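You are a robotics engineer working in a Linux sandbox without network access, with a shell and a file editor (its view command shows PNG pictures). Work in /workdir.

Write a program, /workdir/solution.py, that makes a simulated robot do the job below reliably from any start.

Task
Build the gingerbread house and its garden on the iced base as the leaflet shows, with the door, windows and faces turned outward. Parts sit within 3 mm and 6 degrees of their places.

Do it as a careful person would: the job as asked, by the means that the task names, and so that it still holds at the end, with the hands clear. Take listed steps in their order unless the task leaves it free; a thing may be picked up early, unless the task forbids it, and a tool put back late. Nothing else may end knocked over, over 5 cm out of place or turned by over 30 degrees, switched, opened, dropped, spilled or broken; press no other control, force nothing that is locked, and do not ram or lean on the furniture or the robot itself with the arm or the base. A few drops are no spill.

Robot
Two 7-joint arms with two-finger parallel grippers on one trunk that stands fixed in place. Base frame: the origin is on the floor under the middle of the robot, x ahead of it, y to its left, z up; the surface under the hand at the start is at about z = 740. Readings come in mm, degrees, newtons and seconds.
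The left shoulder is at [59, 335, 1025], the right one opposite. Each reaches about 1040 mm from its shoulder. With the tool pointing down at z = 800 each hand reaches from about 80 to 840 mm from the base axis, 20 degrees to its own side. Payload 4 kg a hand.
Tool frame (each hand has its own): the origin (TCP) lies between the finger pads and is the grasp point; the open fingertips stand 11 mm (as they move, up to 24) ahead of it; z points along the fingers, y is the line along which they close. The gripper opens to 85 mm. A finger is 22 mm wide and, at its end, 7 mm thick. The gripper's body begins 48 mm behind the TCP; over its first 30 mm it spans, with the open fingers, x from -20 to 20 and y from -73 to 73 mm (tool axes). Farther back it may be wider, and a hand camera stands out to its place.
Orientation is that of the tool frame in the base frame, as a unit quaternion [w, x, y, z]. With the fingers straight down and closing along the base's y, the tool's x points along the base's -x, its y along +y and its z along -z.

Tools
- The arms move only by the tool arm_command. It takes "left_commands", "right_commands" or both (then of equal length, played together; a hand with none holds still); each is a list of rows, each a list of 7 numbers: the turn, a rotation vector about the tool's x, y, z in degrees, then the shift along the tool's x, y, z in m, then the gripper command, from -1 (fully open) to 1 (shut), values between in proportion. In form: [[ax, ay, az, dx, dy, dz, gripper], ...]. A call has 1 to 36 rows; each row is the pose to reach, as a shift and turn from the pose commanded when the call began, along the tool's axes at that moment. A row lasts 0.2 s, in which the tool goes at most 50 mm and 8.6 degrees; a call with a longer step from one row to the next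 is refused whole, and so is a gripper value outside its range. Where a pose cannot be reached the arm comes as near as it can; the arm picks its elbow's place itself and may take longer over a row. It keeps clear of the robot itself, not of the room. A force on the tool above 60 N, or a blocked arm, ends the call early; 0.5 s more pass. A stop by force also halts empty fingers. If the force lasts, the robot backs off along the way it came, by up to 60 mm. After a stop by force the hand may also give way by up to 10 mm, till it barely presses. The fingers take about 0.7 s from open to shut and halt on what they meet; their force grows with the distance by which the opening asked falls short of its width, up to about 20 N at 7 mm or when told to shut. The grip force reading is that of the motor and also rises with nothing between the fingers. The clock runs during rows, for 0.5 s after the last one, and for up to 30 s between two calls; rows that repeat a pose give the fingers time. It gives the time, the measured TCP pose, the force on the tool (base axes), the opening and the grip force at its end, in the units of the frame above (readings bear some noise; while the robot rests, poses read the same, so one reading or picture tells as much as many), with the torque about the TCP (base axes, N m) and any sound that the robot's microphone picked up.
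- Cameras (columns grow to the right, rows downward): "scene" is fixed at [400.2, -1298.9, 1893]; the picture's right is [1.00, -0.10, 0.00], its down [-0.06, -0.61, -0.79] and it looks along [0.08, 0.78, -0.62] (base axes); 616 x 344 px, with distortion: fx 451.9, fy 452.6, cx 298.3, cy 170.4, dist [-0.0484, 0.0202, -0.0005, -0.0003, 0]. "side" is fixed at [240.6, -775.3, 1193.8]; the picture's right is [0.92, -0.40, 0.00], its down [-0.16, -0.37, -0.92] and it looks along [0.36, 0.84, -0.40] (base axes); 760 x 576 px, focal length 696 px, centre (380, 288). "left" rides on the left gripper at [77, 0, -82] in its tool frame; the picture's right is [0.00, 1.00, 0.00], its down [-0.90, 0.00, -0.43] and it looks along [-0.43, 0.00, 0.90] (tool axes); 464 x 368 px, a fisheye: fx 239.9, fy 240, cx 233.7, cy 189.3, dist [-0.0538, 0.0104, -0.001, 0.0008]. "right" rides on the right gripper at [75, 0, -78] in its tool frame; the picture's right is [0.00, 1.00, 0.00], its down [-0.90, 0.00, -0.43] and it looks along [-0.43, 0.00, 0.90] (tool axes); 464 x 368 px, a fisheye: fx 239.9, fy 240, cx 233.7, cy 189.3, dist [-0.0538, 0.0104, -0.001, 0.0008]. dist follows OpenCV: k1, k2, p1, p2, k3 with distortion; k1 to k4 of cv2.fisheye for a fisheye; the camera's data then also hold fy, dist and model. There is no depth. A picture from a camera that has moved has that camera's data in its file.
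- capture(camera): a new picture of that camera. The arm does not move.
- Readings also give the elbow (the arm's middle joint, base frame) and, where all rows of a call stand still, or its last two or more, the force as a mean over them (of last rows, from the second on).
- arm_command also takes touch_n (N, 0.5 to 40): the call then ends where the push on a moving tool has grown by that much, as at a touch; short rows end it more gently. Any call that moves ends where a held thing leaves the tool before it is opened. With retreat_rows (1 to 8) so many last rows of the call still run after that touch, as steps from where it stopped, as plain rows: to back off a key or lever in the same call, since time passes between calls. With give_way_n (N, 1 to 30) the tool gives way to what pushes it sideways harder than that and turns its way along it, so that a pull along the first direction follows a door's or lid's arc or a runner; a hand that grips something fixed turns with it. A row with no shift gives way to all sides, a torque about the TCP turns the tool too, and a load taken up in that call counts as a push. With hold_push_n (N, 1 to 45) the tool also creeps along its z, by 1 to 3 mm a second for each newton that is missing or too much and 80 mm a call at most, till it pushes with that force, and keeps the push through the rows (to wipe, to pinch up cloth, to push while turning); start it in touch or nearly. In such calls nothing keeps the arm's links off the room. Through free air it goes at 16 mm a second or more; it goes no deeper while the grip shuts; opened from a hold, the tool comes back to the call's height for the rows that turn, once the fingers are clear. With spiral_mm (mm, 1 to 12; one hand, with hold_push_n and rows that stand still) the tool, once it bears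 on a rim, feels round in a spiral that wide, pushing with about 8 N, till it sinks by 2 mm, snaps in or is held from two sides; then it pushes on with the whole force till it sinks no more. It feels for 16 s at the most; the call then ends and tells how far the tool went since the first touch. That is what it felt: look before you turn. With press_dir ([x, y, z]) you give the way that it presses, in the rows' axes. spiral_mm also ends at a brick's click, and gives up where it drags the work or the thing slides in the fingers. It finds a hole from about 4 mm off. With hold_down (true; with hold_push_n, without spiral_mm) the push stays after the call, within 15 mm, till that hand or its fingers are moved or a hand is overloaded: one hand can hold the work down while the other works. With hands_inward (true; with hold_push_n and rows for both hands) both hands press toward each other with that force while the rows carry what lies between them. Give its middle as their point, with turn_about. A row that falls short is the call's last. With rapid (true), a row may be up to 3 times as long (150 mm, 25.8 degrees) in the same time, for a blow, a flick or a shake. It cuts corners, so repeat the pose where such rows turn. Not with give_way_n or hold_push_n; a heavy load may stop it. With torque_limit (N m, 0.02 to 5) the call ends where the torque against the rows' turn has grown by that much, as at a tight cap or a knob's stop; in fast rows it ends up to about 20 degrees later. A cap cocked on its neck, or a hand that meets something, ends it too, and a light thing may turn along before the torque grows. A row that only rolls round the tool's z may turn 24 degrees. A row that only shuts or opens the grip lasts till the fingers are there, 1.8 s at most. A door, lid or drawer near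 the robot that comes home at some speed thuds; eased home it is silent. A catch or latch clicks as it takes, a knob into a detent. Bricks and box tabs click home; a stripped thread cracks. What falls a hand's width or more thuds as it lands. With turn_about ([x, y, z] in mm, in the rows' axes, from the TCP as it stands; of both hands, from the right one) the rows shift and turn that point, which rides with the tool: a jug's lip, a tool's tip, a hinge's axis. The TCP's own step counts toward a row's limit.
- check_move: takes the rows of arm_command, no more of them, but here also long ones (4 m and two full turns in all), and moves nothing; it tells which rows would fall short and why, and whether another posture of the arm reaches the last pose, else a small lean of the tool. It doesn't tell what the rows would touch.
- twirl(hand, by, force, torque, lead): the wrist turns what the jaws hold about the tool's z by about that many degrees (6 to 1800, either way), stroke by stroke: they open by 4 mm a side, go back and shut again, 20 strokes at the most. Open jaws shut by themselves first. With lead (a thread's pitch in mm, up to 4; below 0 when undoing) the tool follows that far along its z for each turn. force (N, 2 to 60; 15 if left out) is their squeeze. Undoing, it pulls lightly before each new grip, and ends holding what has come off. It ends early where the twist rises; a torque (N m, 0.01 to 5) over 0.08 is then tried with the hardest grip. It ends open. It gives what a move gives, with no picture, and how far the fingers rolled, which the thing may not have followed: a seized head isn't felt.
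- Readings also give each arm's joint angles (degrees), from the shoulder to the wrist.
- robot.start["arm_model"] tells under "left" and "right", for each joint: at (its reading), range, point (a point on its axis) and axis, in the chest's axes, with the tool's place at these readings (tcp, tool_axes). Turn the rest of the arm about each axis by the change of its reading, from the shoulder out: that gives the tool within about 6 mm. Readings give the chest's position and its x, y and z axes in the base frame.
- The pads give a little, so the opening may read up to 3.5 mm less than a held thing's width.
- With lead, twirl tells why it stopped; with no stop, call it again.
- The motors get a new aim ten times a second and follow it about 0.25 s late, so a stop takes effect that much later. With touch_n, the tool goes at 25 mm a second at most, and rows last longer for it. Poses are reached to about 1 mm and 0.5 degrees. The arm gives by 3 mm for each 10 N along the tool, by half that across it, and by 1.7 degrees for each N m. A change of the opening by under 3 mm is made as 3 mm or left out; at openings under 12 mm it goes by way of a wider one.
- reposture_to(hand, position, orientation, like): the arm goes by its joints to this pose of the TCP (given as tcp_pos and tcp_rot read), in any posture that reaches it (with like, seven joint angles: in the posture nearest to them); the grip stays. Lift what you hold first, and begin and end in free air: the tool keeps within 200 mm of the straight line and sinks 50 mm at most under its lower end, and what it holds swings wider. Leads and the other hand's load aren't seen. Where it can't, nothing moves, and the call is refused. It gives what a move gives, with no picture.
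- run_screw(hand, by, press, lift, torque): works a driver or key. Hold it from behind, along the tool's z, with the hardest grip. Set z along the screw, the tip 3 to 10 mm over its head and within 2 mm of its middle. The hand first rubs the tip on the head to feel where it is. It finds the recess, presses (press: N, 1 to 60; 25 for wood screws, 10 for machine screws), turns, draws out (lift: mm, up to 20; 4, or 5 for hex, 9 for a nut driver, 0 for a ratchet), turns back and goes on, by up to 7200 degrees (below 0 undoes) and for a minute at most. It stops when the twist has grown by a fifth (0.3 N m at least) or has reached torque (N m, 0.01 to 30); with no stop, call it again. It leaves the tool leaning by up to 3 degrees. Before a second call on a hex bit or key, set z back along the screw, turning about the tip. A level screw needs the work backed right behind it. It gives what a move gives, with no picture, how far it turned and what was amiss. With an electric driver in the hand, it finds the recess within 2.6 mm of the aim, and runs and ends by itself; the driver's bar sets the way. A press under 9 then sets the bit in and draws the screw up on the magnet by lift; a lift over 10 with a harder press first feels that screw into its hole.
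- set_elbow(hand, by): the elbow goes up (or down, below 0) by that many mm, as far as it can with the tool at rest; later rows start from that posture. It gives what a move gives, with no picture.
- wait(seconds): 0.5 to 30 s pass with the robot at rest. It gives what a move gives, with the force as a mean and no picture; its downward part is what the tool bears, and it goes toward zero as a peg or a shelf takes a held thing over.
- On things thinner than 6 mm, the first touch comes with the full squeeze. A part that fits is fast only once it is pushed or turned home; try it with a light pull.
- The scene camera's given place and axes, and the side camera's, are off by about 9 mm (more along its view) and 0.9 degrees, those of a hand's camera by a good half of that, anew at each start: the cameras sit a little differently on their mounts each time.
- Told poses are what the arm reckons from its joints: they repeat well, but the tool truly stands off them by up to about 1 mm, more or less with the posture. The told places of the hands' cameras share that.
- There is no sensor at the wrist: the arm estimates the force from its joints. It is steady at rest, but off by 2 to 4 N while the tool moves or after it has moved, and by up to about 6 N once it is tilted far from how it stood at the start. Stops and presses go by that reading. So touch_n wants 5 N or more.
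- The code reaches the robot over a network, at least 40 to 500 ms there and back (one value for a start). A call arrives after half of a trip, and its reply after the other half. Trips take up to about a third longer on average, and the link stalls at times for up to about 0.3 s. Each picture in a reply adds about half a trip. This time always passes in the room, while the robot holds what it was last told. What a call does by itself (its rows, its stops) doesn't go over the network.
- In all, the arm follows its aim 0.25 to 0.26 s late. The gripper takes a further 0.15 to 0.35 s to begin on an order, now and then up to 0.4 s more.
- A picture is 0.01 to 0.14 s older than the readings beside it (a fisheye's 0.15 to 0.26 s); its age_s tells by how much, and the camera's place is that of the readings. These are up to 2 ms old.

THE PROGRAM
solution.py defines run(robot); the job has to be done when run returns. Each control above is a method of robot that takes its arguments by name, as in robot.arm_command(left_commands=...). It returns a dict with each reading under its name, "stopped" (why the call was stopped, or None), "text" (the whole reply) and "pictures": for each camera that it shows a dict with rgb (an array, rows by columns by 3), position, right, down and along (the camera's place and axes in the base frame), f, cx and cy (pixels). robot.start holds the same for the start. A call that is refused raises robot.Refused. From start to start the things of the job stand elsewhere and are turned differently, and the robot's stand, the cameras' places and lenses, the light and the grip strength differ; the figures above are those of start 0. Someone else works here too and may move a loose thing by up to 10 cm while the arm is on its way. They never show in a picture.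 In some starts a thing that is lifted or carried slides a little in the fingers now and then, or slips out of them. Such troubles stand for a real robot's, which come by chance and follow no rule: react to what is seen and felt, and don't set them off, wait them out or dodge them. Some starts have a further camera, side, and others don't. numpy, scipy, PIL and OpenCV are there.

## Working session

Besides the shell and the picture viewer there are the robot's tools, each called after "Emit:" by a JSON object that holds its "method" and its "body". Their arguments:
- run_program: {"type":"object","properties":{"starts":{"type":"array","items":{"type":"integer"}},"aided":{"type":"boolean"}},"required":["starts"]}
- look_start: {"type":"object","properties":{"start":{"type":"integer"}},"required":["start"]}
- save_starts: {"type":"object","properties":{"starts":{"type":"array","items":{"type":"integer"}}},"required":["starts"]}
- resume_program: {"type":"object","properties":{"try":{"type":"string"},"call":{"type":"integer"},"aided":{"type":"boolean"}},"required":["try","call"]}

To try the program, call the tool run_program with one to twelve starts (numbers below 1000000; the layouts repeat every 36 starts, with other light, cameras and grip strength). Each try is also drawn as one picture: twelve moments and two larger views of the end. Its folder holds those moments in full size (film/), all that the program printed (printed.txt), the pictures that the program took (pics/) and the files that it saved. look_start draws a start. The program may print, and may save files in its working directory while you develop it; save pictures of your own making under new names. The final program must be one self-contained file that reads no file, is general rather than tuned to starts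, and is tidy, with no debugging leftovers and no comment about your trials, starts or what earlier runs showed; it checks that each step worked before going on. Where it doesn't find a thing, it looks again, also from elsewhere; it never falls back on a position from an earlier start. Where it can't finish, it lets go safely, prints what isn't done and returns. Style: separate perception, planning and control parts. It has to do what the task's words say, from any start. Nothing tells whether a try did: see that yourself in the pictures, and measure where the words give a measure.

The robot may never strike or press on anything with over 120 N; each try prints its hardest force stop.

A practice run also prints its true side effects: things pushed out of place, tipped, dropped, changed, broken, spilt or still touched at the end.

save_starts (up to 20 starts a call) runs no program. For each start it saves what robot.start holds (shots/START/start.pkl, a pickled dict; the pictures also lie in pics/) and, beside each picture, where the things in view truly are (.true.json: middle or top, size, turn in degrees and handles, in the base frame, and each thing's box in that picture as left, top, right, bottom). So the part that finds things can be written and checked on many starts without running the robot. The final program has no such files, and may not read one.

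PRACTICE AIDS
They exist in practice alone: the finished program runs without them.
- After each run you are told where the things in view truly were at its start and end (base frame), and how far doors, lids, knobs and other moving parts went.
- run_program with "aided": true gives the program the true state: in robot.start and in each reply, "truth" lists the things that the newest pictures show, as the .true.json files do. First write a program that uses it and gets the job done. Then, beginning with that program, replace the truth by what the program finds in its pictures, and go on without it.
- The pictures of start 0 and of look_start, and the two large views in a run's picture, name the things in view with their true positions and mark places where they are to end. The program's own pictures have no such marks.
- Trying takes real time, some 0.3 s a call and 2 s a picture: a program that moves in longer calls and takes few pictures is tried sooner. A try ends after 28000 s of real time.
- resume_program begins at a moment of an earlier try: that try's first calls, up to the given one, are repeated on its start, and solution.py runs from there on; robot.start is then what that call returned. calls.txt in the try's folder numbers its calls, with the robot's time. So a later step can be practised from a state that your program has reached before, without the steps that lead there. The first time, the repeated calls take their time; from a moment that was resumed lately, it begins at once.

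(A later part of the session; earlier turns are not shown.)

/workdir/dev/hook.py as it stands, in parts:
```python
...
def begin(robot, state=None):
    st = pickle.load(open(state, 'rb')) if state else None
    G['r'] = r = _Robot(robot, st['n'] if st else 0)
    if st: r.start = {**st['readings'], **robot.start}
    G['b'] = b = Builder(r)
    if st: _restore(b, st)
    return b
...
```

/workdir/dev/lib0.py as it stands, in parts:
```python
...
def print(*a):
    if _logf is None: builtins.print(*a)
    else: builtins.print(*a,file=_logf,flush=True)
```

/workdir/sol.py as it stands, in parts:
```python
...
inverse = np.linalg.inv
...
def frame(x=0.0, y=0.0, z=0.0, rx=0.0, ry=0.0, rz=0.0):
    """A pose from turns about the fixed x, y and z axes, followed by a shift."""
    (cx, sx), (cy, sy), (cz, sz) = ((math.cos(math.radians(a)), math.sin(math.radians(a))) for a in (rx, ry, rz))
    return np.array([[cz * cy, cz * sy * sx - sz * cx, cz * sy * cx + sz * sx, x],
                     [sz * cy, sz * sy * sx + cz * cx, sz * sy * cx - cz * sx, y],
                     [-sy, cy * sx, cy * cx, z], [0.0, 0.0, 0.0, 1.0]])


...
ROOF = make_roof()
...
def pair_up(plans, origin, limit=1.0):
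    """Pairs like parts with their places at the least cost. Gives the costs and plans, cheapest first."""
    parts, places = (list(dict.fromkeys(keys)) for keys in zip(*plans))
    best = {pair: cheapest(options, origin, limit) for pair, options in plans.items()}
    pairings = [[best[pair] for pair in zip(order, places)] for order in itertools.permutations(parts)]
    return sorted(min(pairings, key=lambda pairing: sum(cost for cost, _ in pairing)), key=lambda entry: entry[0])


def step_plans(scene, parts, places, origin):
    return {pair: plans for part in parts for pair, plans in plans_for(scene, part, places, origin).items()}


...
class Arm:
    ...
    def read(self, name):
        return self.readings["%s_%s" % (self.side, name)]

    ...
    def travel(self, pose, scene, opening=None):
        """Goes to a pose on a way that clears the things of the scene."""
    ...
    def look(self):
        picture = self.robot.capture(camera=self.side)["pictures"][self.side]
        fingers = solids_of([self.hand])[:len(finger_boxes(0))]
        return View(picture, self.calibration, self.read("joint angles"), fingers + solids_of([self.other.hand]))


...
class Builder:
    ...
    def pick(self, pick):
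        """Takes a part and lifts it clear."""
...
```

```bash
cd /workdir && cat src/5_control.py src/6_job.py; cat dev/hook.py dev/m_all.py dev/build.py dev/res.sh dev/lg.sh dev/ed.py
```

```text
# =====================================================================================
# Control
# =====================================================================================

TOUCH = 8.0     # N


class Setback(Trouble):
    """A step did not work, but may at another try."""


class Arm:
    """One arm with its gripper and camera. Poses are true ones, that is, corrected by the calibration."""

    def __init__(self, robot, side, readings):
        self.robot, self.side, self.readings = robot, side, readings
        self.sign = 1 if side == "left" else -1
        chest = make_pose(np.transpose(readings["chest axes"]), readings["chest position"])
        self.calibration = Calibration(readings["arm_model"][side], chest)
        self.aim, self.asked, self.load, self.other = self.told, 85.0, None, None

    def read(self, name):
        return self.readings["%s_%s" % (self.side, name)]

    @property
    def told(self):
        return make_pose(Rotation.from_quat(np.roll(self.read("tcp_rot"), -1)).as_matrix(), self.read("tcp_pos"))

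    @property
    def pose(self):
        return self.calibration.bend(self.calibration.joint_axes(self.read("joint angles"))) @ self.told

    @property
    def opening(self):
        return self.read("gripper_width")

    @property
    def hand(self):
        return Thing("hand", hand_model(round(self.opening)), self.pose)

    @property
    def twist(self):
        angle = twist(self.side, self.told)
        return angle + 360 * round((self.sign * self.read("joint angles")[6] - angle) / 360)

    def send(self, steps, **options):
        """One call with these steps from the pose last commanded. Gives why it was stopped, if it was."""
        rows = [[*map(float, step[3:]), *map(float, step[:3] / 1000), 1 - 2 * self.asked / 85] for step in steps]
        self.readings.update(self.robot.arm_command(**{self.side + "_commands": rows}, **options))
        self.aim = self.told if self.readings["stopped"] else self.aim @ from_step(steps[-1])
        return self.readings["stopped"]

    def follow(self, poses, stride=42.0, **options):
        """Moves through poses, by at most 'stride' in a row. Gives why it was stopped, if it was."""
        back = self.told @ inverse(self.pose)
        path = even_steps([self.aim] + [back @ pose for pose in poses], stride, 7.8)
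        path.append(path[-1])
        while path:
            steps = (to_step(inverse(self.aim) @ pose) for pose in path[:36])
            steps = list(itertools.takewhile(lambda step: norm(step[3:]) < 165, steps))
            path = path[len(steps):]
            if self.send(steps, **options):
                return self.readings["stopped"]
        # The commanded pose is not told; it is tracked, and drawn toward the measured one.
        miss = to_step(inverse(self.aim) @ self.told)
        self.aim = self.aim @ from_step(miss * (1.0 if norm(miss) > 4 else 0.3))
        return None

    def shift(self, shifts, stride, **options):
        """Moves by shifts from where the tool is. It is not turned, so it keeps its direction exactly."""
        start = make_pose((self.pose @ inverse(self.told) @ self.aim)[:3, :3], self.pose[:3, 3])
        return self.follow([shifted(start, shift) for shift in shifts], stride, **options)

    def travel(self, pose, scene, opening=None):
        """Goes to a pose on a way that clears the things of the scene."""
        self.asked = self.asked if opening is None else opening
        for _ in range(2):
            cloud = np.r_[scene.cloud(without=[self.load]), apply(self.other.pose, self.other.hand.model.cloud)]
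            stopped = self.follow(route(self.side, self.pose, self.twist, pose, max(self.opening, self.asked), self.load, cloud))
            if stopped:
                raise Setback("the %s arm was stopped: %s" % (self.side, stopped))
            if max(gap(self.pose, pose)) < 3:
                return
        raise Trouble("the %s arm falls short" % self.side)

    def grip(self, opening):
        self.asked = opening
        self.send([np.zeros(6)] * 2)

    def grasp(self, hold):
        """Closes the fingers gently; where they stop short, again from wide open. Tells whether they hold something."""
        for attempt in range(4):
            self.grip(hold.squeezed - 0.07 * attempt)
            if self.read("finger_force") > 1.4:
                return True
            self.grip(hold.wide)
        return False

    def look(self):
        picture = self.robot.capture(camera=self.side)["pictures"][self.side]
        fingers = solids_of([self.hand])[:len(finger_boxes(0))]
        return View(picture, self.calibration, self.read("joint angles"), fingers + solids_of([self.other.hand]))


# =====================================================================================
# The job
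# =====================================================================================

NOWHERE = frame(x=-5000)
NUDGES = [(0, 0), (0, 0), (0, 1), (0, -1), (1, 0), (-1, 0), (0, 1.8), (0, -1.8)]
CALIBRATION_VIEWS = [(160, 130), (70, 65), (130, 0), (70, -65), (110, -130)]
LOOKOUTS = [(500, 210), (680, 100), (420, 400), (680, 380), (380, 60)]


class Builder:
    def __init__(self, robot):
        readings = dict(robot.start)
        self.arms = {side: Arm(robot, side, readings) for side in SHOULDERS}
        self.arms["left"].other, self.arms["right"].other = self.arms["right"], self.arms["left"]
        self.scene, self.steps, self.filled = Scene(), leaflet_steps(), {}
        self.base = self.scene.add(Thing("base", BASE, NOWHERE))
        for name, contents in RACK_CONTENTS.items():
            rack = self.scene.add(Thing(name, RACK, NOWHERE))
            for entry in contents:
                self.scene.add(Thing(*entry, rack))
        for name, model in (("first roof", ROOF), ("second roof", ROOF), ("leaflet", LEAFLET)):
            self.scene.add(Thing(name, model, NOWHERE))
        self.stick = self.scene.add(Thing("peppermint stick", STICK, NOWHERE))

    # ---- Looking

    def use(self, side):
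        """Gives one arm, with the other out of its way."""
        self.park(self.arms[side].other)
        return self.arms[side]

    def park(self, arm):
        spot = np.array([340.0, 430.0 * arm.sign, 1040.0])
        if norm(arm.pose[:3, 3] - spot) > 30:
            arm.travel(tool_pose(arm.side, spot, -UP, np.clip(arm.twist, -140, 140)), self.scene)

    def look_at(self, side, target, distance, twist_angle=None, tilt=(0.0, 0.0, 0.0)):
        arm = self.use(side)
        twist_angle = np.clip(arm.twist, -140, 140) if twist_angle is None else twist_angle
        arm.travel(gaze(side, target, distance, twist_angle, tilt), self.scene, None if arm.load else 85.0)
        return arm.look()

    def look_around(self, near):
        """Pictures of the whole table, one by one, beginning near a point."""
        spots = [np.array([x, y * sign, TABLE_Z]) for x, y in LOOKOUTS for sign in (1, -1)]
        for spot in sorted(spots, key=lambda spot: norm(spot - near)):
            yield self.look_at("left" if spot[1] > 0 else "right", spot, 260)

    def search(self, thing):
        """Finds a thing that lies on the table."""
        for view in self.look_around(thing.pose[:3, 3]):
            if self.spot_stick([view]) if thing is self.stick else locate(self.scene, [view], thing):
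                return
        raise Trouble("the %s was not found" % thing.name)

    def spot_stick(self, views):
        pose = find_stick(self.scene, views)
        if pose is not None:
            same_way = pose[:3, 0] @ self.stick.pose[:3, 0] > 0
            self.stick.put(pose if same_way else along_line(pose[:3, 3], -pose[:3, 0]), None)
        return pose is not None

    def survey(self):
        """Finds all things from high above, then works out the errors of arms and cameras at the base."""
        for _ in range(3):
            for arm in self.arms.values():
                arm.calibration.values = np.zeros(13)
                arm.travel(tool_pose(arm.side, np.array([500.0, 210.0 * arm.sign, 1160.0]), -UP, 145.0 * arm.sign), self.scene)
            overviews = [arm.look() for arm in self.arms.values()]
            things = [thing for thing in self.scene if thing.model in FOOTPRINTS]
            for thing in [thing for thing in things if not locate(self.scene, overviews, thing)]:
                self.search(thing)
            views = [self.look_at(side, self.base.pose[:3, 3], distance, angle * self.arms[side].sign, 0.25 * direction(90 + 144 * k))
                     for side in ("right", "left") for k, (distance, angle) in enumerate(CALIBRATION_VIEWS)]
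            scores = calibrate(views + overviews, self.scene, False)
            if slant(self.base.pose) < 0.8:
                scores = calibrate(views + overviews, self.scene, True)
            if min(scores[:len(views)]) > 0.5:
                for thing in things[1:]:
                    locate(self.scene, overviews, thing)
                self.spot_stick(views + overviews)
                return
        raise Trouble("the base could not be measured")

    def anchor_base(self):
        """Measures the base anew after it has moved."""
        self.search(self.base)
        side = min(self.arms, key=lambda side: self.arms[side].load is not None)
        views = [self.look_at(side, self.base.pose[:3, 3], 190, angle) for angle in (-70, 70)]
        if not confirm(self.scene, views, self.base):
            raise Setback("the base does not keep still")

    def sight(self, view, part):
        """Refits a part that is to be picked up. Tells whether it was seen."""
        if part is self.stick:
            return self.spot_stick([view])
        support = part.parent or part
        if support is not self.base and not confirm(self.scene, [view], support):
            return False
        if part.parent:
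            fit = self.scene.fit([view], part, IN_SLOT, (12, 6, 3, 2))
            part.correct(fit.change)
            return fit.score > 0.35
        return True

    def watch(self, arm):
        """Pictures of the place where a hand works, by the other hand and by itself."""
        views = [arm.other.look(), arm.look()]
        if not all([register(self.scene, view) for view in views]):
            raise Trouble("the base has moved")
        return views

    # ---- Handling

    def pick(self, pick):
        """Takes a part and lifts it clear."""
        arm, part, hold = self.use(pick.side), pick.part, pick.hold
        tip = np.array([0.0, 0.0, fingertip(hold.wide)])

        def above(rise):
            tool = pick.tool(pick.lean, rise)
            return within_reach(arm.side, tool, apply(tool, tip))

        expected = part.pose
        arm.travel(above(55), self.scene, pick.opening(pick.lean))
        if not self.sight(arm.look(), part):
            self.search(part.parent or part)
            raise Setback("the %s was not in its place" % part.name)
        if max(gap(expected, part.pose)) > 12:
            raise Setback("the %s has moved" % part.name)
        if pick.opening(pick.lean) > arm.asked + 3:
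            arm.grip(pick.opening(pick.lean))
        arm.follow([above(40)], 15)
        if arm.follow([above(rise) for rise in (25, 15, 0)], 3.5, touch_n=TOUCH):
            arm.follow([above(rise) for rise in (15, 25, 55)], 10)
            raise Setback("the hand touched something at the %s" % part.name)
        if arm.asked > hold.wide + 3:
            arm.grip(hold.wide)
        if not arm.grasp(hold):
            arm.follow([above(rise) for rise in (15, 25, 55)], 10)
            raise Setback("the hand missed the %s" % part.name)
        error = to_step(inverse(arm.pose) @ pick.tool(pick.lean)) * (1, 0, 1, 0, 1, 0)
        part.parent, part.local, arm.load = arm, from_step(error) @ inverse(hold.tool), part
        arm.shift([part.pose[:3, 2] * (TAB_DEPTH + 3)], 6)

    def put(self, plan, parent):
        """Brings the held part to its place and lets go."""
        arm, part, place = self.arms[plan.pick.side], plan.pick.part, plan.place

        def seat():
            goal = (parent.pose if parent else np.eye(4)) @ plan.goal
            guides = [(self.scene[name].pose, self.base.pose @ pose) for name, pose in map(self.filled.get, place.guides)]
            return guided(goal, part.model, guides) @ place.release

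        def tool(goal, rise):
            return goal @ frame(z=rise) @ inverse(part.local)

        def check_load():
            if not measure(self.scene, self.watch(arm), part, IN_HAND, arm.pose @ frame(z=12)):
                raise Trouble("the %s is not in the hand" % part.name)

        arm.travel(tool(seat(), place.depth + HOVER), self.scene)
        tools = [tool(seat(), rise) for rise in (0, place.depth + HOVER)]
        arm.other.travel(viewpoint(self.scene, arm.other.side, arm.other.twist, part, tools, plan.pick.hold.loose), self.scene, 85.0)
        for nudge in NUDGES:
            check_load()
            goal = seat() @ frame(*nudge)
            arm.follow([tool(goal, place.depth + HOVER), tool(goal, place.depth + 3)], 5)
            arm.shift([apply(goal, (0, 0, rise)) - part.pose[:3, 3] for rise in (place.entry + 2, 0.2)], 3, touch_n=TOUCH)
            check_load()
            miss = to_step(inverse(goal) @ part.pose)
            if miss[2] < 1.8 and norm(miss[:2]) < 2.5 and norm(miss[3:]) < 3:
                break
            arm.shift([goal[:3, 2] * (place.depth + HOVER - miss[2])], 5)
        else:
            raise Trouble("the %s does not go in" % part.name)
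        part.put(part.pose, parent)
        arm.load = None
        arm.grip(plan.pick.hold.loose)
        back = shifted(arm.pose, part.pose[:3, 2] * 50)
        arm.follow([shifted(arm.pose, part.pose[:3, 2] * 25), within_reach(arm.side, back, back[:3, 3])], 10)
        measure(self.scene, self.watch(arm), part, LET_GO)

    def fill(self, places):
        """Fills the places of one step."""
        setbacks = 0
        while places := [place for place in places if place.name not in self.filled]:
            used = [name for name, _ in self.filled.values()]
            parts = [t for t in self.scene if t.model is places[0].model and t.name not in used]
            if not in_work_area(parts[0].pose[:3, 3]):
                self.search(parts[0])
            plan = pair_up(step_plans(self.scene, parts, places, self.base.pose), self.base.pose)[0][1]
            if plan is None:
                raise Trouble("out of reach")
            try:
                self.pick(plan.pick)
            except Setback as setback:
                print(setback)
                if (setbacks := setbacks + 1) > 5:
                    raise
                continue
            self.put(plan, self.base)
            self.filled[plan.place.name] = plan.pick.part.name, plan.goal

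    def build(self):
        self.survey()
        for places in self.steps:
            self.fill(places)
        for arm in self.arms.values():
            self.park(arm)


def run(robot):
    Builder(robot).build()
import pickle, sys, traceback, time, os
np.set_printoptions(precision=2, suppress=True, linewidth=200)
_log = open('log.txt', 'a')
def log(*a): print(*a, file=_log, flush=True)
class _Robot:
    def __init__(s, r, n=0): s.r = r; s.start = r.start; s.Refused = r.Refused; s.n = n; s.truth = {}; s.npic = 0; s.t = r.start.get('time_s', 0)
    def __getattr__(s, name):
        f = getattr(s.r, name)
        def call(**kw):
            s.n += 1
            rep = f(**kw)
            s.t = rep.get('time_s', s.t)
            if name == 'capture': s.pic = rep['pictures'][kw['camera']]; s.truth = rep.get('truth', [])
            txt = rep.get('text', '')
            snd = [l for l in txt.split('\n') if 'sound' in l.lower() or 'crash' in l or 'thud' in l]
            if rep.get('stopped') or snd: log('   !! call', s.n, name, rep.get('stopped'), snd)
            if rep.get('stopped'): log('      text:', txt[:700].replace('\n', ' | '))
            return rep
        return call
G = {}
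def _state(b):
    return dict(things={t.name: (t.local.copy(), getattr(t.parent, 'name', None) or getattr(t.parent, 'side', None)) for t in b.scene},
                arms={s: (a.calibration.values.copy(), a.calibration.table_colour, a.aim, a.asked, a.load and a.load.name) for s, a in b.arms.items()},
                filled=dict(b.filled), readings={k: v for k, v in b.arms['left'].readings.items() if k not in ('pictures', 'truth')}, n=G['r'].n)
def _restore(b, st):
    for n, (l, p) in st['things'].items():
        b.scene[n].local = l; b.scene[n].parent = b.arms.get(p) or b.scene.things.get(p)
    for s, (v, c, aim, asked, load) in st['arms'].items():
        a = b.arms[s]; a.calibration.values = v; a.calibration.table_colour = c; a.aim = aim; a.asked = asked; a.load = b.scene.things.get(load)
    b.filled = dict(st['filled'])
def _wrap(cls, name, before=None, after=None):
    f = getattr(cls, name) if isinstance(cls, type) else cls[name]
    def g(*a, **k):
        if before: before(*a, **k)
        r = f(*a, **k)
        if after: after(r, *a, **k)
        return r
    if isinstance(cls, type): setattr(cls, name, g)
    else: cls[name] = g
def _after_look(v, arm):
    r = G['r']; r.npic += 1; v.tag = 'v%03d' % r.n
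    pickle.dump((r.pic, arm.side, _state(G['b']), r.truth), open(v.tag + '.pkl', 'wb'))
    log('  look', v.tag, arm.side, 't', r.t)
    arm = arm if arm.load else arm.other
    if arm.load is not None and r.truth:
        p = arm.load.pose; c = apply(p, arm.load.model.middle)
        t = min(r.truth, key=lambda t: norm(np.array(t['centre']) - c))
        log('      true held', t['name'], 'off', inverse(arm.pose)[:3, :3] @ (np.array(t['centre']) - c), 'yaw', t['yaw'], round(heading(p), 1), 'tilt', t['tilt'], round(slant(p), 1))
_wrap(Arm, 'look', after=_after_look)
def _after_fit(f, scene, views, thing, sigma, radii, about=None, start=None, members=None):
    if sys._getframe(2).f_code.co_name in ('measure', 'sight', 'confirm') or (members and sigma is STEADY):
        log('    fit', thing.name, len(views), f.step, '%d/%d' % (f.hits, f.count))
_wrap(Scene, 'fit', after=_after_fit)
def _after_follow(r, arm, poses, stride=42.0, **o):
    e = to_step(inverse(poses[-1]) @ arm.pose)
    log('  move', G['r'].n, arm.side, poses[-1][:3, 3], 'err', e, 'F', arm.read('ft_force'), 'w', arm.opening, arm.read('finger_force'), 'j', np.round(arm.read('joint angles')).astype(int), 'tw %.0f' % arm.twist, 't', G['r'].t, r or '')
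_wrap(Arm, 'follow', after=_after_follow)
_wrap(Arm, 'grip', after=lambda r, arm, w: log('  grip', G['r'].n, arm.side, w, arm.opening, arm.read('finger_force')))
_wrap(globals(), 'calibrate', after=lambda r, views, scene, level: log('  cal', level, np.array(r), scene['base'].pose[:3, 3], round(heading(scene['base'].pose), 2), round(slant(scene['base'].pose), 2), *['\n     %s' % a.calibration.values for a in G['b'].arms.values()]))
_wrap(globals(), 'locate', after=lambda r, scene, views, t: log('  locate', t.name, r, t.pose[:3, 3], round(heading(t.pose), 1)))
_wrap(globals(), 'find_stick', after=lambda r, scene, views: log('  stick', None if r is None else (r[:3, 3], round(heading(r), 1), round(slant(r), 1))))
def _after_measure(r, scene, views, part, sigma, about=None):
    tr = G['r'].truth; b = G['b']
    if tr:
        c = apply(part.pose, part.model.middle); t = min(tr, key=lambda t: norm(np.array(t['centre']) - c))
        log('    measured', r, part.name, 'true-est', part.pose[:3, :3].T @ (np.array(t['centre']) - c), t['name'], 'yaw', t['yaw'], round(heading(part.pose), 1), 'tilt', t['tilt'], round(slant(part.pose), 1))
_wrap(globals(), 'measure', after=_after_measure)
_wrap(globals(), 'viewpoint', after=lambda r, scene, side, tw, part, tools, o: log('  viewpoint', None if r is None else (r[:3, 3], r[:3, 2], 'face %.2f' % abs(unit(apply(r, CAMERA) - part.pose[:3, 3]) @ tools[0][:3, 1]))))
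def _before_pick(b, p):
    pickle.dump(_state(b), open('s%03d.pkl' % G['r'].n, 'wb'))
    log('PICK', p.part.name, p.side, 'call', G['r'].n, 'cost %.1f' % p.cost, 'lean', p.lean, 'hold', to_step(p.hold.tool @ FINGERS_DOWN), 'cpu %.0f' % time.process_time())
_wrap(Builder, 'pick', before=_before_pick)
def _after_put(r, b, plan, parent):
    part = plan.pick.part; goal = (parent.pose if parent else np.eye(4)) @ plan.goal
    log('  DONE', plan.place.name, 'est err', to_step(inverse(goal) @ part.pose))
    if G['r'].truth:
        c = apply(goal, part.model.middle); t = min(G['r'].truth, key=lambda t: norm(np.array(t['centre']) - c))
        log('      true', t['name'], 'off', goal[:3, :3].T @ (np.array(t['centre']) - c), 'yaw', t['yaw'], round(heading(goal), 1), 'tilt', t['tilt'])
_wrap(Builder, 'put', before=lambda b, plan, parent: log('PUT', plan.place.name, 'call', G['r'].n), after=_after_put)
def begin(robot, state=None):
    st = pickle.load(open(state, 'rb')) if state else None
    G['r'] = r = _Robot(robot, st['n'] if st else 0)
    if st: r.start = {**st['readings'], **robot.start}
    G['b'] = b = Builder(r)
    if st: _restore(b, st)
    return b
def run(robot):
    t0 = time.time()
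    try: main(robot)
    except Exception: log(traceback.format_exc()); print(traceback.format_exc()[-600:])
    log('END sim', G['r'].t, 'pics', G['r'].npic, 'cpu %.0f' % time.process_time())
    pickle.dump(_state(G['b']), open('end.pkl', 'wb'))
def main(robot):
    begin(robot).build()
import glob,sys
src=''.join(open(f).read() for f in sorted(glob.glob('/workdir/src/[0-9]*.py')))
open('/workdir/sol.py','w').write(src)
if len(sys.argv)>1:
    open('/workdir/solution.py','w').write(src+''.join('\n\n'+open(f).read() for f in sys.argv[1:] if f!='final'))
#!/bin/bash
# res.sh RUN CALL [python body]: builds a solution that resumes from a pickled state
d=$(ls -d /workdir/runs/$1* | head -1); f=$(printf "$d/s%03d.pkl" $2); ls $f || exit 1
cat > /workdir/dev/m_res.py <<E
def main(robot):
    b = begin(robot, '$f')
    ${3:-b.survey = lambda: None; b.build()}
E
cd /workdir && python dev/build.py dev/hook.py dev/m_res.py && python -c "import solution"
#!/bin/bash
# condensed log: lg.sh run [from-pattern]
sed -n "/${2:-PICK}/,\$p" runs/$1*/log.txt | sed -e 's/ j \[.*\] tw/ tw/' -e 's/  */ /g' -e 's/\[ /[/g' | cut -c1-${W:-150}
def sub(f,a,b):
    f='/workdir/src/'+{1:'1_geometry',2:'2_kit',3:'3_perception',4:'4_planning',5:'5_control',6:'6_job'}[f]+'.py'
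    s=open(f).read(); assert s.count(a)==1,(f,a,s.count(a)); open(f,'w').write(s.replace(a,b))
```

View /workdir/start0/pics/000_side.png

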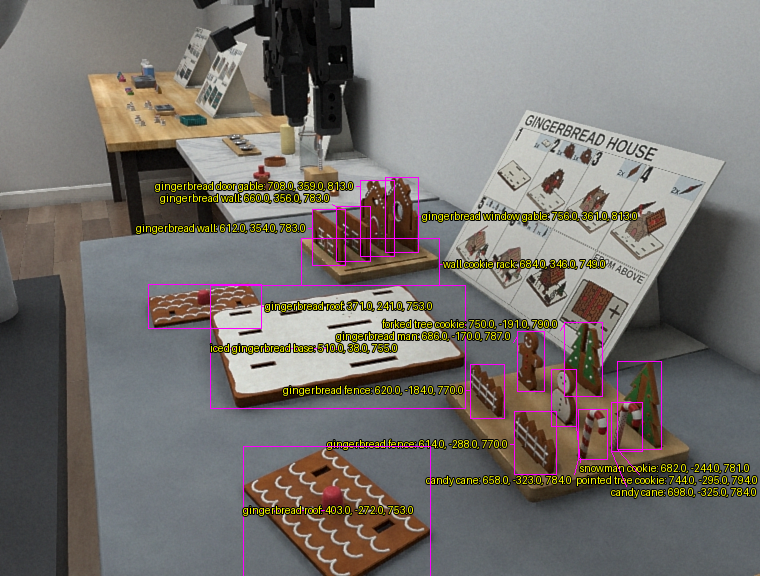

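```bash
cd /workdir && ls runs | tail -20; ls runs/018_start50 | head -80 | tr '\n' ' '; echo; cat runs/018_start50/printed.txt | tail -20; W=220 dev/lg.sh 018_start50 "PICK.*roof" | tail -50; sed -n 135,150p runs/018_start50/calls.txt | cut -c1-300
```

```text
009_start12
009_start15
009_start2
009_start3
010_start15
010_start2
011_start3
012_start3
013_start3
014_start3
015_start14
016_start14
017_start50
017_start55
017_start57
017_start58
018_start50
018_start55
018_start57
018_start58
calls.txt end.pkl film film.png log.txt pics printed.txt s026.pkl s059.pkl s100.pkl s120.pkl s139.pkl solution.py v003.pkl v004.pkl v007.pkl v009.pkl v011.pkl v013.pkl v015.pkl v018.pkl v020.pkl v022.pkl v024.pkl v026.pkl v028.pkl v036.pkl v037.pkl v040.pkl v041.pkl v043.pkl v044.pkl v047.pkl v048.pkl v050.pkl v051.pkl v054.pkl v055.pkl v058.pkl v059.pkl v062.pkl v070.pkl v071.pkl v074.pkl v075.pkl v077.pkl v078.pkl v081.pkl v082.pkl v084.pkl v085.pkl v088.pkl v089.pkl v091.pkl v092.pkl v095.pkl v096.pkl v099.pkl v100.pkl v104.pkl v111.pkl v112.pkl v115.pkl v116.pkl v119.pkl v120.pkl v123.pkl v130.pkl v131.pkl v134.pkl v135.pkl v138.pkl v139.pkl v142.pkl 
~~~~^^^^^^^^
  File "solution.py", line 1599, in fill
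    self.put(plan, self.base)
    ~~~~~~~~^^^^^^^^^^^^^^^^^
  File "solution.py", line 1648, in g
    r = f(*a, **k)
  File "solution.py", line 1559, in put
    arm.travel(tool(seat(), place.depth + HOVER), self.scene)
    ~~~~~~~~~~^^^^^^^^^^^^^^^^^^^^^^^^^^^^^^^^^^^^^^^^^^^^^^^
  File "solution.py", line 1373, in travel
    raise Setback("the %s arm was stopped: %s" % (self.side, stopped))
<run_path>.Setback: the right arm was stopped: stopped in row 8 (right hand): the held thing left the tool; the commanded pose is now the measured one

PICK second roof right call 139 cost 0.7 lean 0 hold [0. -0. 32.21 0. -0. 180. ] cpu 40
 move 140 left [340. 430. 1040.] err [-1.01 -1.69 2.26 -0.02 -0.13 -0.11] F [-0.9, 0.0, -0.3] w 14.9 0.0 tw -70 t 259.8 
 move 141 right [493.37 -266.98 824.34] err [0.26 -0.67 0.1 -0.04 0.15 -0.03] F [0.2, 1.5, 1.4] w 35.3 0.0 tw 53 t 263.9 
 look v142 right t 263.9
 fit second roof 1 [0.25 0.15 -0.01 -0. -0. 0.1 ] 268/281
 move 143 right [493.28 -266.8 812.21] err [0.11 0.01 -0.11 -0.05 -0.11 0.07] F [2.3, 1.5, 1.2] w 35.3 0.1 tw 53 t 265.6 
 move 144 right [493.29 -266.8 772.21] err [0.15 -0.05 0.36 -0.05 -0.11 0.08] F [-1.3, 1.6, 1.5] w 35.3 0.0 tw 57 t 269.0 
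 grip 145 right 17.8 20.5 5.5
 move 146 right [493.45 -266.8 787.55] err [-0.58 0.25 0.08 -0.04 -0.07 0.05] F [3.1, 0.5, -1.1] w 20.5 5.2 tw 55 t 272.5 
PUT left roof call 146
 !! call 147 arm_command stopped in row 8 (right hand): the held thing left the tool; the commanded pose is now the measured one ['heard: crash']
 text: time_s: 275.1 | left_tcp_pos: [339.3, 430.2, 1037.5] | left_tcp_rot: [0.0, 0.805, 0.593, 0.0] | left_ft_force: [-1.1, -0.4, -0.2] | left_ft_torque: [0.08, -0.25, 0.12] | left_gripper_width: 14.9 | left_finger_forc
 move 147 right [429.76 -99.59 887.45] err [41.71 -11.91 -35.39 -2.13 12.17 -20.31] F [0.6, 1.1, -1.3] w 16.4 0.1 tw 59 t 275.1 stopped in row 8 (right hand): the held thing left the tool; the commanded pose is now the m
Traceback (most recent call last):
 File "solution.py", line 1702, in run
 try: main(robot)
 ~~~~^^^^^^^
 File "solution.py", line 1709, in main
 begin(robot).build()
 ~~~~~~~~~~~~~~~~~~^^
 File "solution.py", line 1605, in build
 self.fill(places)
 ~~~~~~~~~^^^^^^^^
 File "solution.py", line 1599, in fill
 self.put(plan, self.base)
 ~~~~~~~~^^^^^^^^^^^^^^^^^
 File "solution.py", line 1648, in g
 r = f(*a, **k)
 File "solution.py", line 1559, in put
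 arm.travel(tool(seat(), place.depth + HOVER), self.scene)
 ~~~~~~~~~~^^^^^^^^^^^^^^^^^^^^^^^^^^^^^^^^^^^^^^^^^^^^^^^
 File "solution.py", line 1373, in travel
 raise Setback("the %s arm was stopped: %s" % (self.side, stopped))
<run_path>.Setback: the right arm was stopped: stopped in row 8 (right hand): the held thing left the tool; the commanded pose is now the measured one

END sim 275.1 pics 61 cpu 40
135 250.0 s capture
136 252.0 s arm_command
137 254.2 s arm_command
138 254.5 s capture
139 254.9 s capture
140 259.8 s arm_command
141 263.9 s arm_command
142 264.2 s capture
143 265.6 s arm_command
144 269.0 s arm_command
145 270.9 s arm_command
146 272.5 s arm_command
147 275.1 s arm_command
```

```bash
cd /workdir && cat > dev/m_res.py <<'E'
def main(robot):
    b = begin(robot, '/workdir/runs/018_start50/s139.pkl')
    places = b.steps[3]
    parts = [t for t in b.scene if t.model is ROOF]
    plan = pair_up(step_plans(b.scene, parts, places, b.base.pose), b.base.pose)[0][1]
    plan.pick.hold.squeezed = 13.0
    b.pick(plan.pick)
    arm = b.arms[plan.pick.side]; part = plan.pick.part
    print('grip', arm.opening, arm.read('finger_force'))
    goal = b.base.pose @ plan.goal @ plan.place.release
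    arm.travel(goal @ frame(z=24) @ inverse(part.local), b.scene)
    print('there', arm.opening, arm.read('finger_force'))
    arm.look()
E
python dev/build.py dev/hook.py dev/m_res.py && python -c "import solution"
```

```text
(no output)
```

Emit:
{"method": "resume_program", "body": {"try": "018_start50", "call": 139, "aided": true}}

```text
start 50: the program ran to its end; ended at 287 s after 15 calls; force stops 1, the hardest at 60 N; side effects: gb roof1 broken; picture: runs/019_start50/film.png
truly, at the start (base frame, mm): iced gingerbread base middle [448.0, 12.0, 748.0], turned 98.0 degrees; gingerbread wall middle [662.0, 334.0, 783.0], turned -91.0 degrees; gingerbread wall middle [710.0, 334.0, 783.0], turned -91.0 degrees; gingerbread door gable middle [758.0, 333.0, 813.0], turned -91.0 degrees; gingerbread window gable middle [805.0, 332.0, 813.0], turned -91.0 degrees; gingerbread fence middle [660.0, -315.0, 770.0], turned -83.0 degrees; gingerbread fence middle [672.0, -418.0, 770.0], turned -83.0 degrees; gingerbread man middle [722.0, -289.0, 787.0], turned -83.0 degrees; snowman cookie middle [731.0, -364.0, 781.0], turned -83.0 degrees; forked tree cookie middle [789.0, -299.0, 790.0], turned -83.0 degrees; pointed tree cookie middle [801.0, -403.0, 794.0], turned -83.0 degrees; gingerbread roof middle [467.0, 296.0, 753.0], turned 167.0 degrees; candy cane middle [721.0, -445.0, 784.0], turned -83.0 degrees; gingerbread roof middle [492.0, -266.0, 753.0], turned -22.0 degrees; candy cane middle [761.0, -440.0, 784.0], turned -83.0 degrees; peppermint stick middle [625.0, 54.0, 745.0], turned 138.0 degrees
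truly, at the end (base frame, mm): iced gingerbread base middle [448.0, 12.0, 748.0], turned 98.0 degrees; gingerbread wall middle [425.0, -73.0, 793.0], turned 8.0 degrees; gingerbread wall middle [411.0, 26.0, 793.0], turned -172.0 degrees; gingerbread door gable middle [467.0, -16.0, 811.0], turned 99.0 degrees; gingerbread window gable middle [369.0, -31.0, 811.0], turned -82.0 degrees; gingerbread fence middle [660.0, -315.0, 770.0], turned -83.0 degrees; gingerbread fence middle [672.0, -418.0, 770.0], turned -83.0 degrees; gingerbread man middle [722.0, -289.0, 787.0], turned -83.0 degrees; snowman cookie middle [731.0, -364.0, 781.0], turned -83.0 degrees; forked tree cookie middle [789.0, -299.0, 790.0], turned -83.0 degrees; pointed tree cookie middle [801.0, -403.0, 794.0], turned -83.0 degrees; gingerbread roof middle [467.0, 296.0, 753.0], turned 167.0 degrees; candy cane middle [721.0, -445.0, 784.0], turned -83.0 degrees; gingerbread roof middle [-7906.0, 15797.0, -59987.0], turned -22.0 degrees; candy cane middle [761.0, -440.0, 784.0], turned -83.0 degrees; peppermint stick middle [625.0, 54.0, 745.0], turned 138.0 degrees
Traceback (most recent call last):
  File "solution.py", line 1702, in run
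    try: main(robot)
         ~~~~^^^^^^^
  File "solution.py", line 1714, in main
    b.pick(plan.pick)
    ~~~~~~^^^^^^^^^^^
  File "solution.py", line 1648, in g
    r = f(*a, **k)
  File "solution.py", line 1538, in pick
    raise Setback("the hand missed the %s" % part.name)
<run_path>.Setback: the hand missed the second roof
```

```bash
cd /workdir && W=400 dev/lg.sh 019_start50 "PICK" | head -30
```

```text
PICK second roof right call 139 cost 0.7 lean 0 hold [0. -0. 32.21 0. -0. 180. ] cpu 2
 move 140 left [340. 430. 1040.] err [-1.49 -2.27 2.16 -0.25 -0.01 -0.13] F [0.7, 0.0, -0.4] w 14.9 0.2 tw -70 t 259.6 
 move 141 left [340. 430. 1040.] err [0.24 -0.4 0.46 -0.13 0.21 -0.04] F [-0.9, 0.4, -0.2] w 14.9 0.0 tw -70 t 260.9 
 move 142 right [493.37 -266.98 824.34] err [-0.08 -0.42 -0.4 -0.04 0.15 -0.14] F [0.8, 1.1, 0.0] w 35.3 0.0 tw 53 t 265.0 
 look v143 right t 265.0
 fit second roof 1 [0.06 0.21 -0.01 -0. -0. 0.15] 268/282
 move 144 right [493.13 -266.68 812.21] err [-0.15 0.02 0.19 0.04 -0.24 0.13] F [-0.2, 0.9, 0.8] w 35.3 0.0 tw 53 t 266.8 
 move 145 right [493.13 -266.68 772.21] err [0.42 0.19 0.06 0.04 -0.24 0.13] F [0.9, 0.5, -0.8] w 35.3 0.0 tw 56 t 270.2 
 !! call 146 arm_command stopped in row 1 (right hand): the force on the tool passed its limit at 60 N (the readings are from after the stop); the commanded pose is now the measured one ['heard: crash']
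 text: time_s: 272.7 | left_tcp_pos: [340.6, 431.0, 1039.5] | left_tcp_rot: [0.0, 0.804, 0.594, 0.003] | left_ft_force: [-0.2, -0.5, -0.1] | left_mean force: [-0.85, 0.24, -0.46] | left_ft_torque: [0.23, -0.02, 0.03] | left_gripper_width: 14.9 | left_finger_force: 0.1 | left_joint angles: [31.9, -2.5, 50.6, 109.5, 2.1, 71.8, -54.9] | left_elbow: [53.0, 344.0, 1445.0] | right_tcp_pos: [494.8, -264.
 grip 146 right 13.0 13.9 1.0
 grip 147 right 35.2 35.3 0.2
 grip 148 right 12.93 13.3 0.0
 grip 149 right 35.2 35.3 0.0
 grip 150 right 12.86 13.3 0.3
 grip 151 right 35.2 35.3 0.1
 grip 152 right 12.79 12.4 0.1
 grip 153 right 35.2 35.3 0.1
 move 154 right [493.13 -266.68 827.21] err [-2.04 0.99 6.18 0.17 -0.15 -0.46] F [0.2, -1.0, -0.9] w 35.3 0.1 tw 52 t 287.2 
Traceback (most recent call last):
 File "solution.py", line 1702, in run
 try: main(robot)
 ~~~~^^^^^^^
 File "solution.py", line 1714, in main
 b.pick(plan.pick)
 ~~~~~~^^^^^^^^^^^
 File "solution.py", line 1648, in g
 r = f(*a, **k)
 File "solution.py", line 1538, in pick
 raise Setback("the hand missed the %s" % part.name)
```

View /workdir/runs/018_start50/film.png

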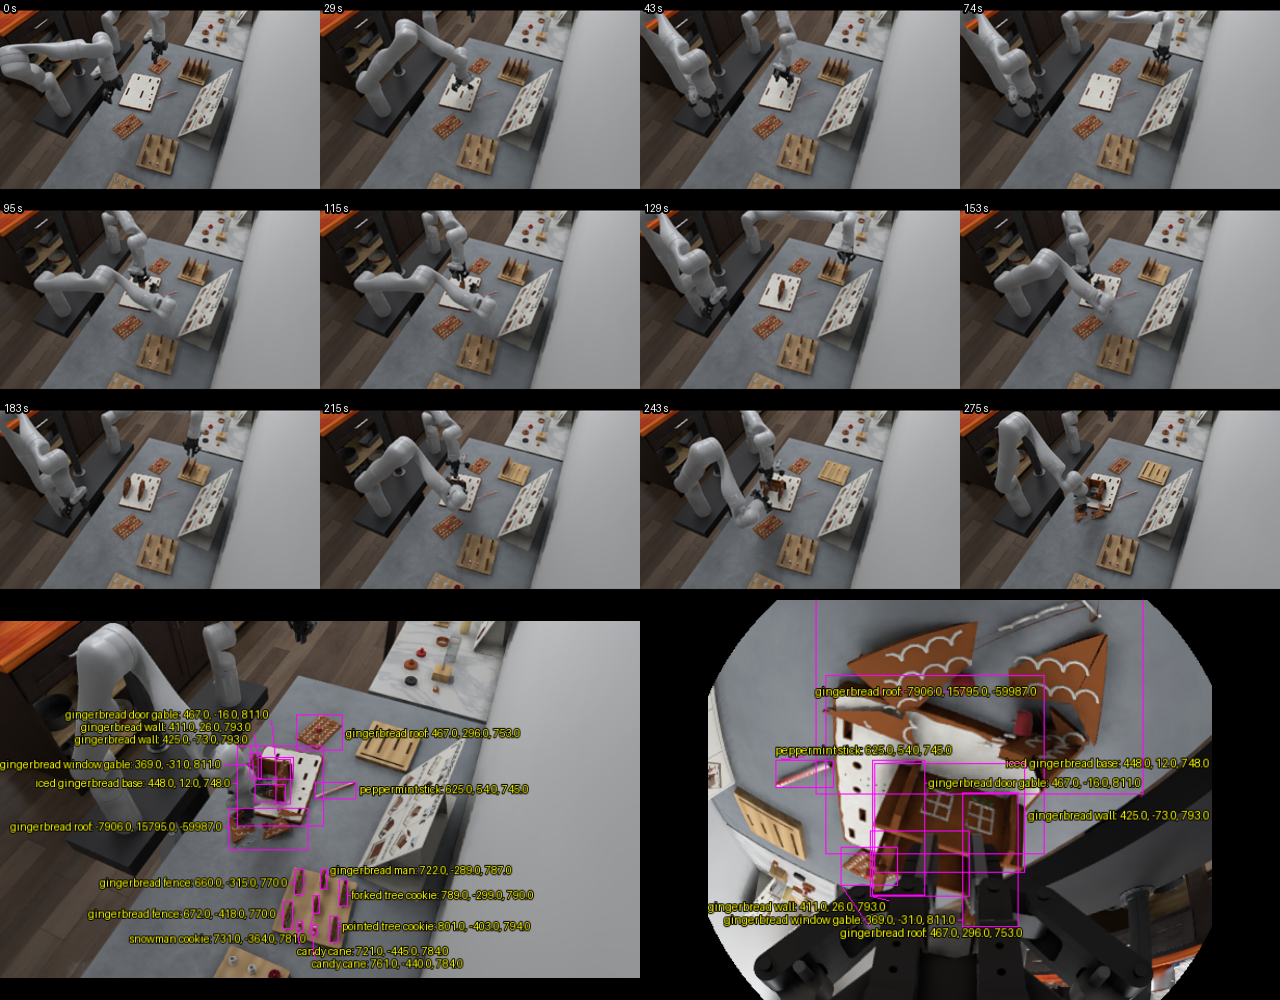

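```bash
cd /workdir && grep -h "grip .* 17.8\|grip .* 18\.\|grip .* 17\." runs/*/log.txt | head -30; echo; grep -h "grip .* 6\.[0-9]* " runs/01[5-8]*/log.txt | awk '{print $4,$5,$6}' | sort | tr '\n' ';'; echo; grep -n "17.8" -A6 runs/017_start5[578]/log.txt | cut -c1-200 | sed 's/ j \[.*\] tw/ tw/' | head -50
```

```text
left grip 18 18.0 0.0 49.2
left grip 18 18.0 0.0 83.1
right grip 18 17.6 0.1 126.3
right grip 18 18.0 0.1 165.5
right grip 18 17.6 0.1 192.0
right grip 18 18.0 0.0 225.4
right grip 18 17.6 0.1 258.8
right grip 18 18.0 0.1 286.1
right grip 18 18.0 0.0 85.0
  grip 92 right 17.5 20.4 12.3
  grip 107 left 17.5 19.7 7.2
  grip 177 left 18 18.0 0.1
  grip 91 left 17.8 19.5 5.1
  grip 107 right 17.8 19.5 4.6
  grip 93 right 17.8 19.9 3.8
  grip 108 left 17.8 19.3 4.1
  grip 94 left 17.8 19.9 8.1
  grip 109 right 17.8 19.6 4.4
  grip 145 right 17.8 20.5 5.5

0 6.1 42.4;6.4 6.1 0.0;6.4 6.7 0.8;6.4 6.7 2.5;6.4 6.7 3.2;6.4 6.7 3.4;6.4 6.7 3.5;6.4 6.7 3.6;6.4 6.7 4.1;6.4 6.8 2.3;6.4 6.8 2.7;6.4 6.8 2.8;6.4 6.8 3.3;6.4 6.8 3.4;6.4 6.8 4.0;6.4 6.8 4.1;6.4 6.8 4.3;6.4 6.8 4.3;6.4 6.8 6.7;6.4 7.1 1.4;6.4 7.1 2.8;6.4 7.1 3.1;6.4 7.1 3.1;6.4 7.1 3.5;6.4 7.1 4.6;6.4 7.1 5.0;6.4 7.1 5.1;6.4 7.2 3.4;6.4 7.2 3.4;6.4 7.3 0.0;6.4 7.3 1.9;6.4 7.3 2.0;6.4 7.3 2.0;6.4 7.3 2.6;6.4 7.3 2.8;6.4 7.3 3.2;6.4 7.3 3.9;6.4 7.3 4.1;6.4 7.3 4.1;6.4 7.3 4.6;6.4 7.3 4.8;6.4 7.3 4.8;
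runs/017_start57/log.txt:157:  grip 93 right 17.8 19.9 3.8
runs/017_start57/log.txt-158-  move 94 right [481.49 209.23 789.19] err [-0.05  0.42 -0.22 -0.09 -0.06 -0.  ] F [1.4, -1.1, 0.0] w 19.9 3.8 tw -15 t 209.9 
runs/017_start57/log.txt-159-PUT left roof call 94
runs/017_start57/log.txt-160-  move 95 right [392.87  21.4  889.3 ] err [ 0.01  0.29  0.03  0.13  0.18 -0.02] F [-0.2, 0.0, 0.1] w 19.9 3.3 tw -77 t 214.8 
runs/017_start57/log.txt-161-  look v096 right t 214.8
runs/017_start57/log.txt-162-      true held gingerbread roof off [ 1.96  0.45 -1.83] yaw -174.0 -174.3 tilt 39 39.8
runs/017_start57/log.txt-163-    fit second roof [0.47 0.16 0.28 0.23 0.48 0.14] 186/196
--
runs/017_start57/log.txt:183:  grip 108 left 17.8 19.3 4.1
runs/017_start57/log.txt-184-  move 109 left [ 488.89 -279.57  790.45] err [ 0.06  0.34 -0.19 -0.12 -0.    0.01] F [-1.1, 0.7, -0.4] w 19.3 3.3 tw 63 t 242.8 
runs/017_start57/log.txt-185-PUT right roof call 109
runs/017_start57/log.txt-186-  move 110 left [539.89  35.7  891.6 ] err [-1.36 -0.5  -0.7   0.02 -0.06 -0.02] F [0.1, 0.3, -2.2] w 19.3 3.1 tw -41 t 247.7 
runs/017_start57/log.txt-187-  look v111 left t 247.7
runs/017_start57/log.txt-188-      true held gingerbread roof off [ 2.36  0.23 -0.26] yaw 6.0 5.7 tilt 39 40.1
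runs/017_start57/log.txt-189-    fit first roof [ 2.03  0.71  1.1  -0.14  0.61 -0.32] 188/192
--
runs/017_start58/log.txt:33:  move 26 left [488.89 -37.17 826.72] err [-0.2   0.49  0.43  0.26  0.02  0.32] F [-0.5, -1.7, 1.9] w 85.1 0.1 tw -65 t 48.9 
runs/017_start58/log.txt-34-  look v027 left t 48.9
runs/017_start58/log.txt-35-  move 28 left [455.86  -9.59 860.78] err [-0.2  -0.26 -0.19 -0.25 -0.1  -0.16] F [-0.1, -1.7, -0.6] w 85.1 0.1 tw -131 t 51.3 
runs/017_start58/log.txt-36-  look v029 left t 51.3
runs/017_start58/log.txt-37-  cal False [0.92 0.96 0.92 0.88 0.96 0.93 0.97 0.91 0.94 0.93 0.31 0.32] [483.58 -43.68 754.93] -178.76 0.09 
runs/017_start58/log.txt-38-     [-2.17  1.98  3.45  0.14  0.05 -0.51  0.19  0.08 -0.04 -0.19  0.01  0.   -0.02] 
runs/017_start58/log.txt-39-     [-1.5   1.75  4.12 -0.55  0.38  0.02 -0.05  0.14  0.07  0.04  0.08 -0.1   0.01]
--
runs/017_start58/log.txt:162:  grip 94 left 17.8 19.9 8.1
runs/017_start58/log.txt-163-  move 95 left [473.02 320.25 787.43] err [-0.9  -0.18 -0.03 -0.1  -0.23  0.1 ] F [-0.8, -1.4, -1.5] w 19.9 8.1 tw -47 t 180.3 
runs/017_start58/log.txt-164-PUT right roof call 95
runs/017_start58/log.txt-165-  move 96 left [437.65 -78.47 886.14] err [ 1.5  -0.24  0.28  0.14 -0.18 -0.12] F [0.4, -1.6, -1.8] w 19.9 7.7 tw -4 t 186.0 
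runs/017_start58/log.txt-166-  look v097 left t 186.0
runs/017_start58/log.txt-167-      true held gingerbread roof off [-4.23  0.9  -0.47] yaw -178.0 -178.5 tilt 40 40.2
runs/017_start58/log.txt-168-    fit first roof [-2.69 -0.27  1.27 -0.53 -0.29 -0.18] 177/211
--
runs/017_start58/log.txt:188:  grip 109 right 17.8 19.6 4.4
runs/017_start58/log.txt-189-  move 110 right [ 498.06 -310.69  789.77] err [-0.37  0.14 -0.73  0.09  0.24  0.02] F [-0.5, 1.1, -2.5] w 19.6 4.2 tw 20 t 209.3 
runs/017_start58/log.txt-190-PUT left roof call 110
runs/017_start58/log.txt-191-  move 111 right [590.13 -83.94 887.74] err [-1.3   0.15 -0.25 -0.2  -0.02 -0.13] F [-0.3, 2.8, 0.9] w 19.6 4.8 tw 111 t 213.4 
runs/017_start58/log.txt-192-  look v112 right t 213.4
runs/017_start58/log.txt-193-      true held gingerbread roof off [-1.55  0.32  0.29] yaw 2.0 1.6 tilt 42 40.1
runs/017_start58/log.txt-194-    fit second roof [-0.53  0.59  0.35 -1.06 -0.26  0.93] 70/189
```

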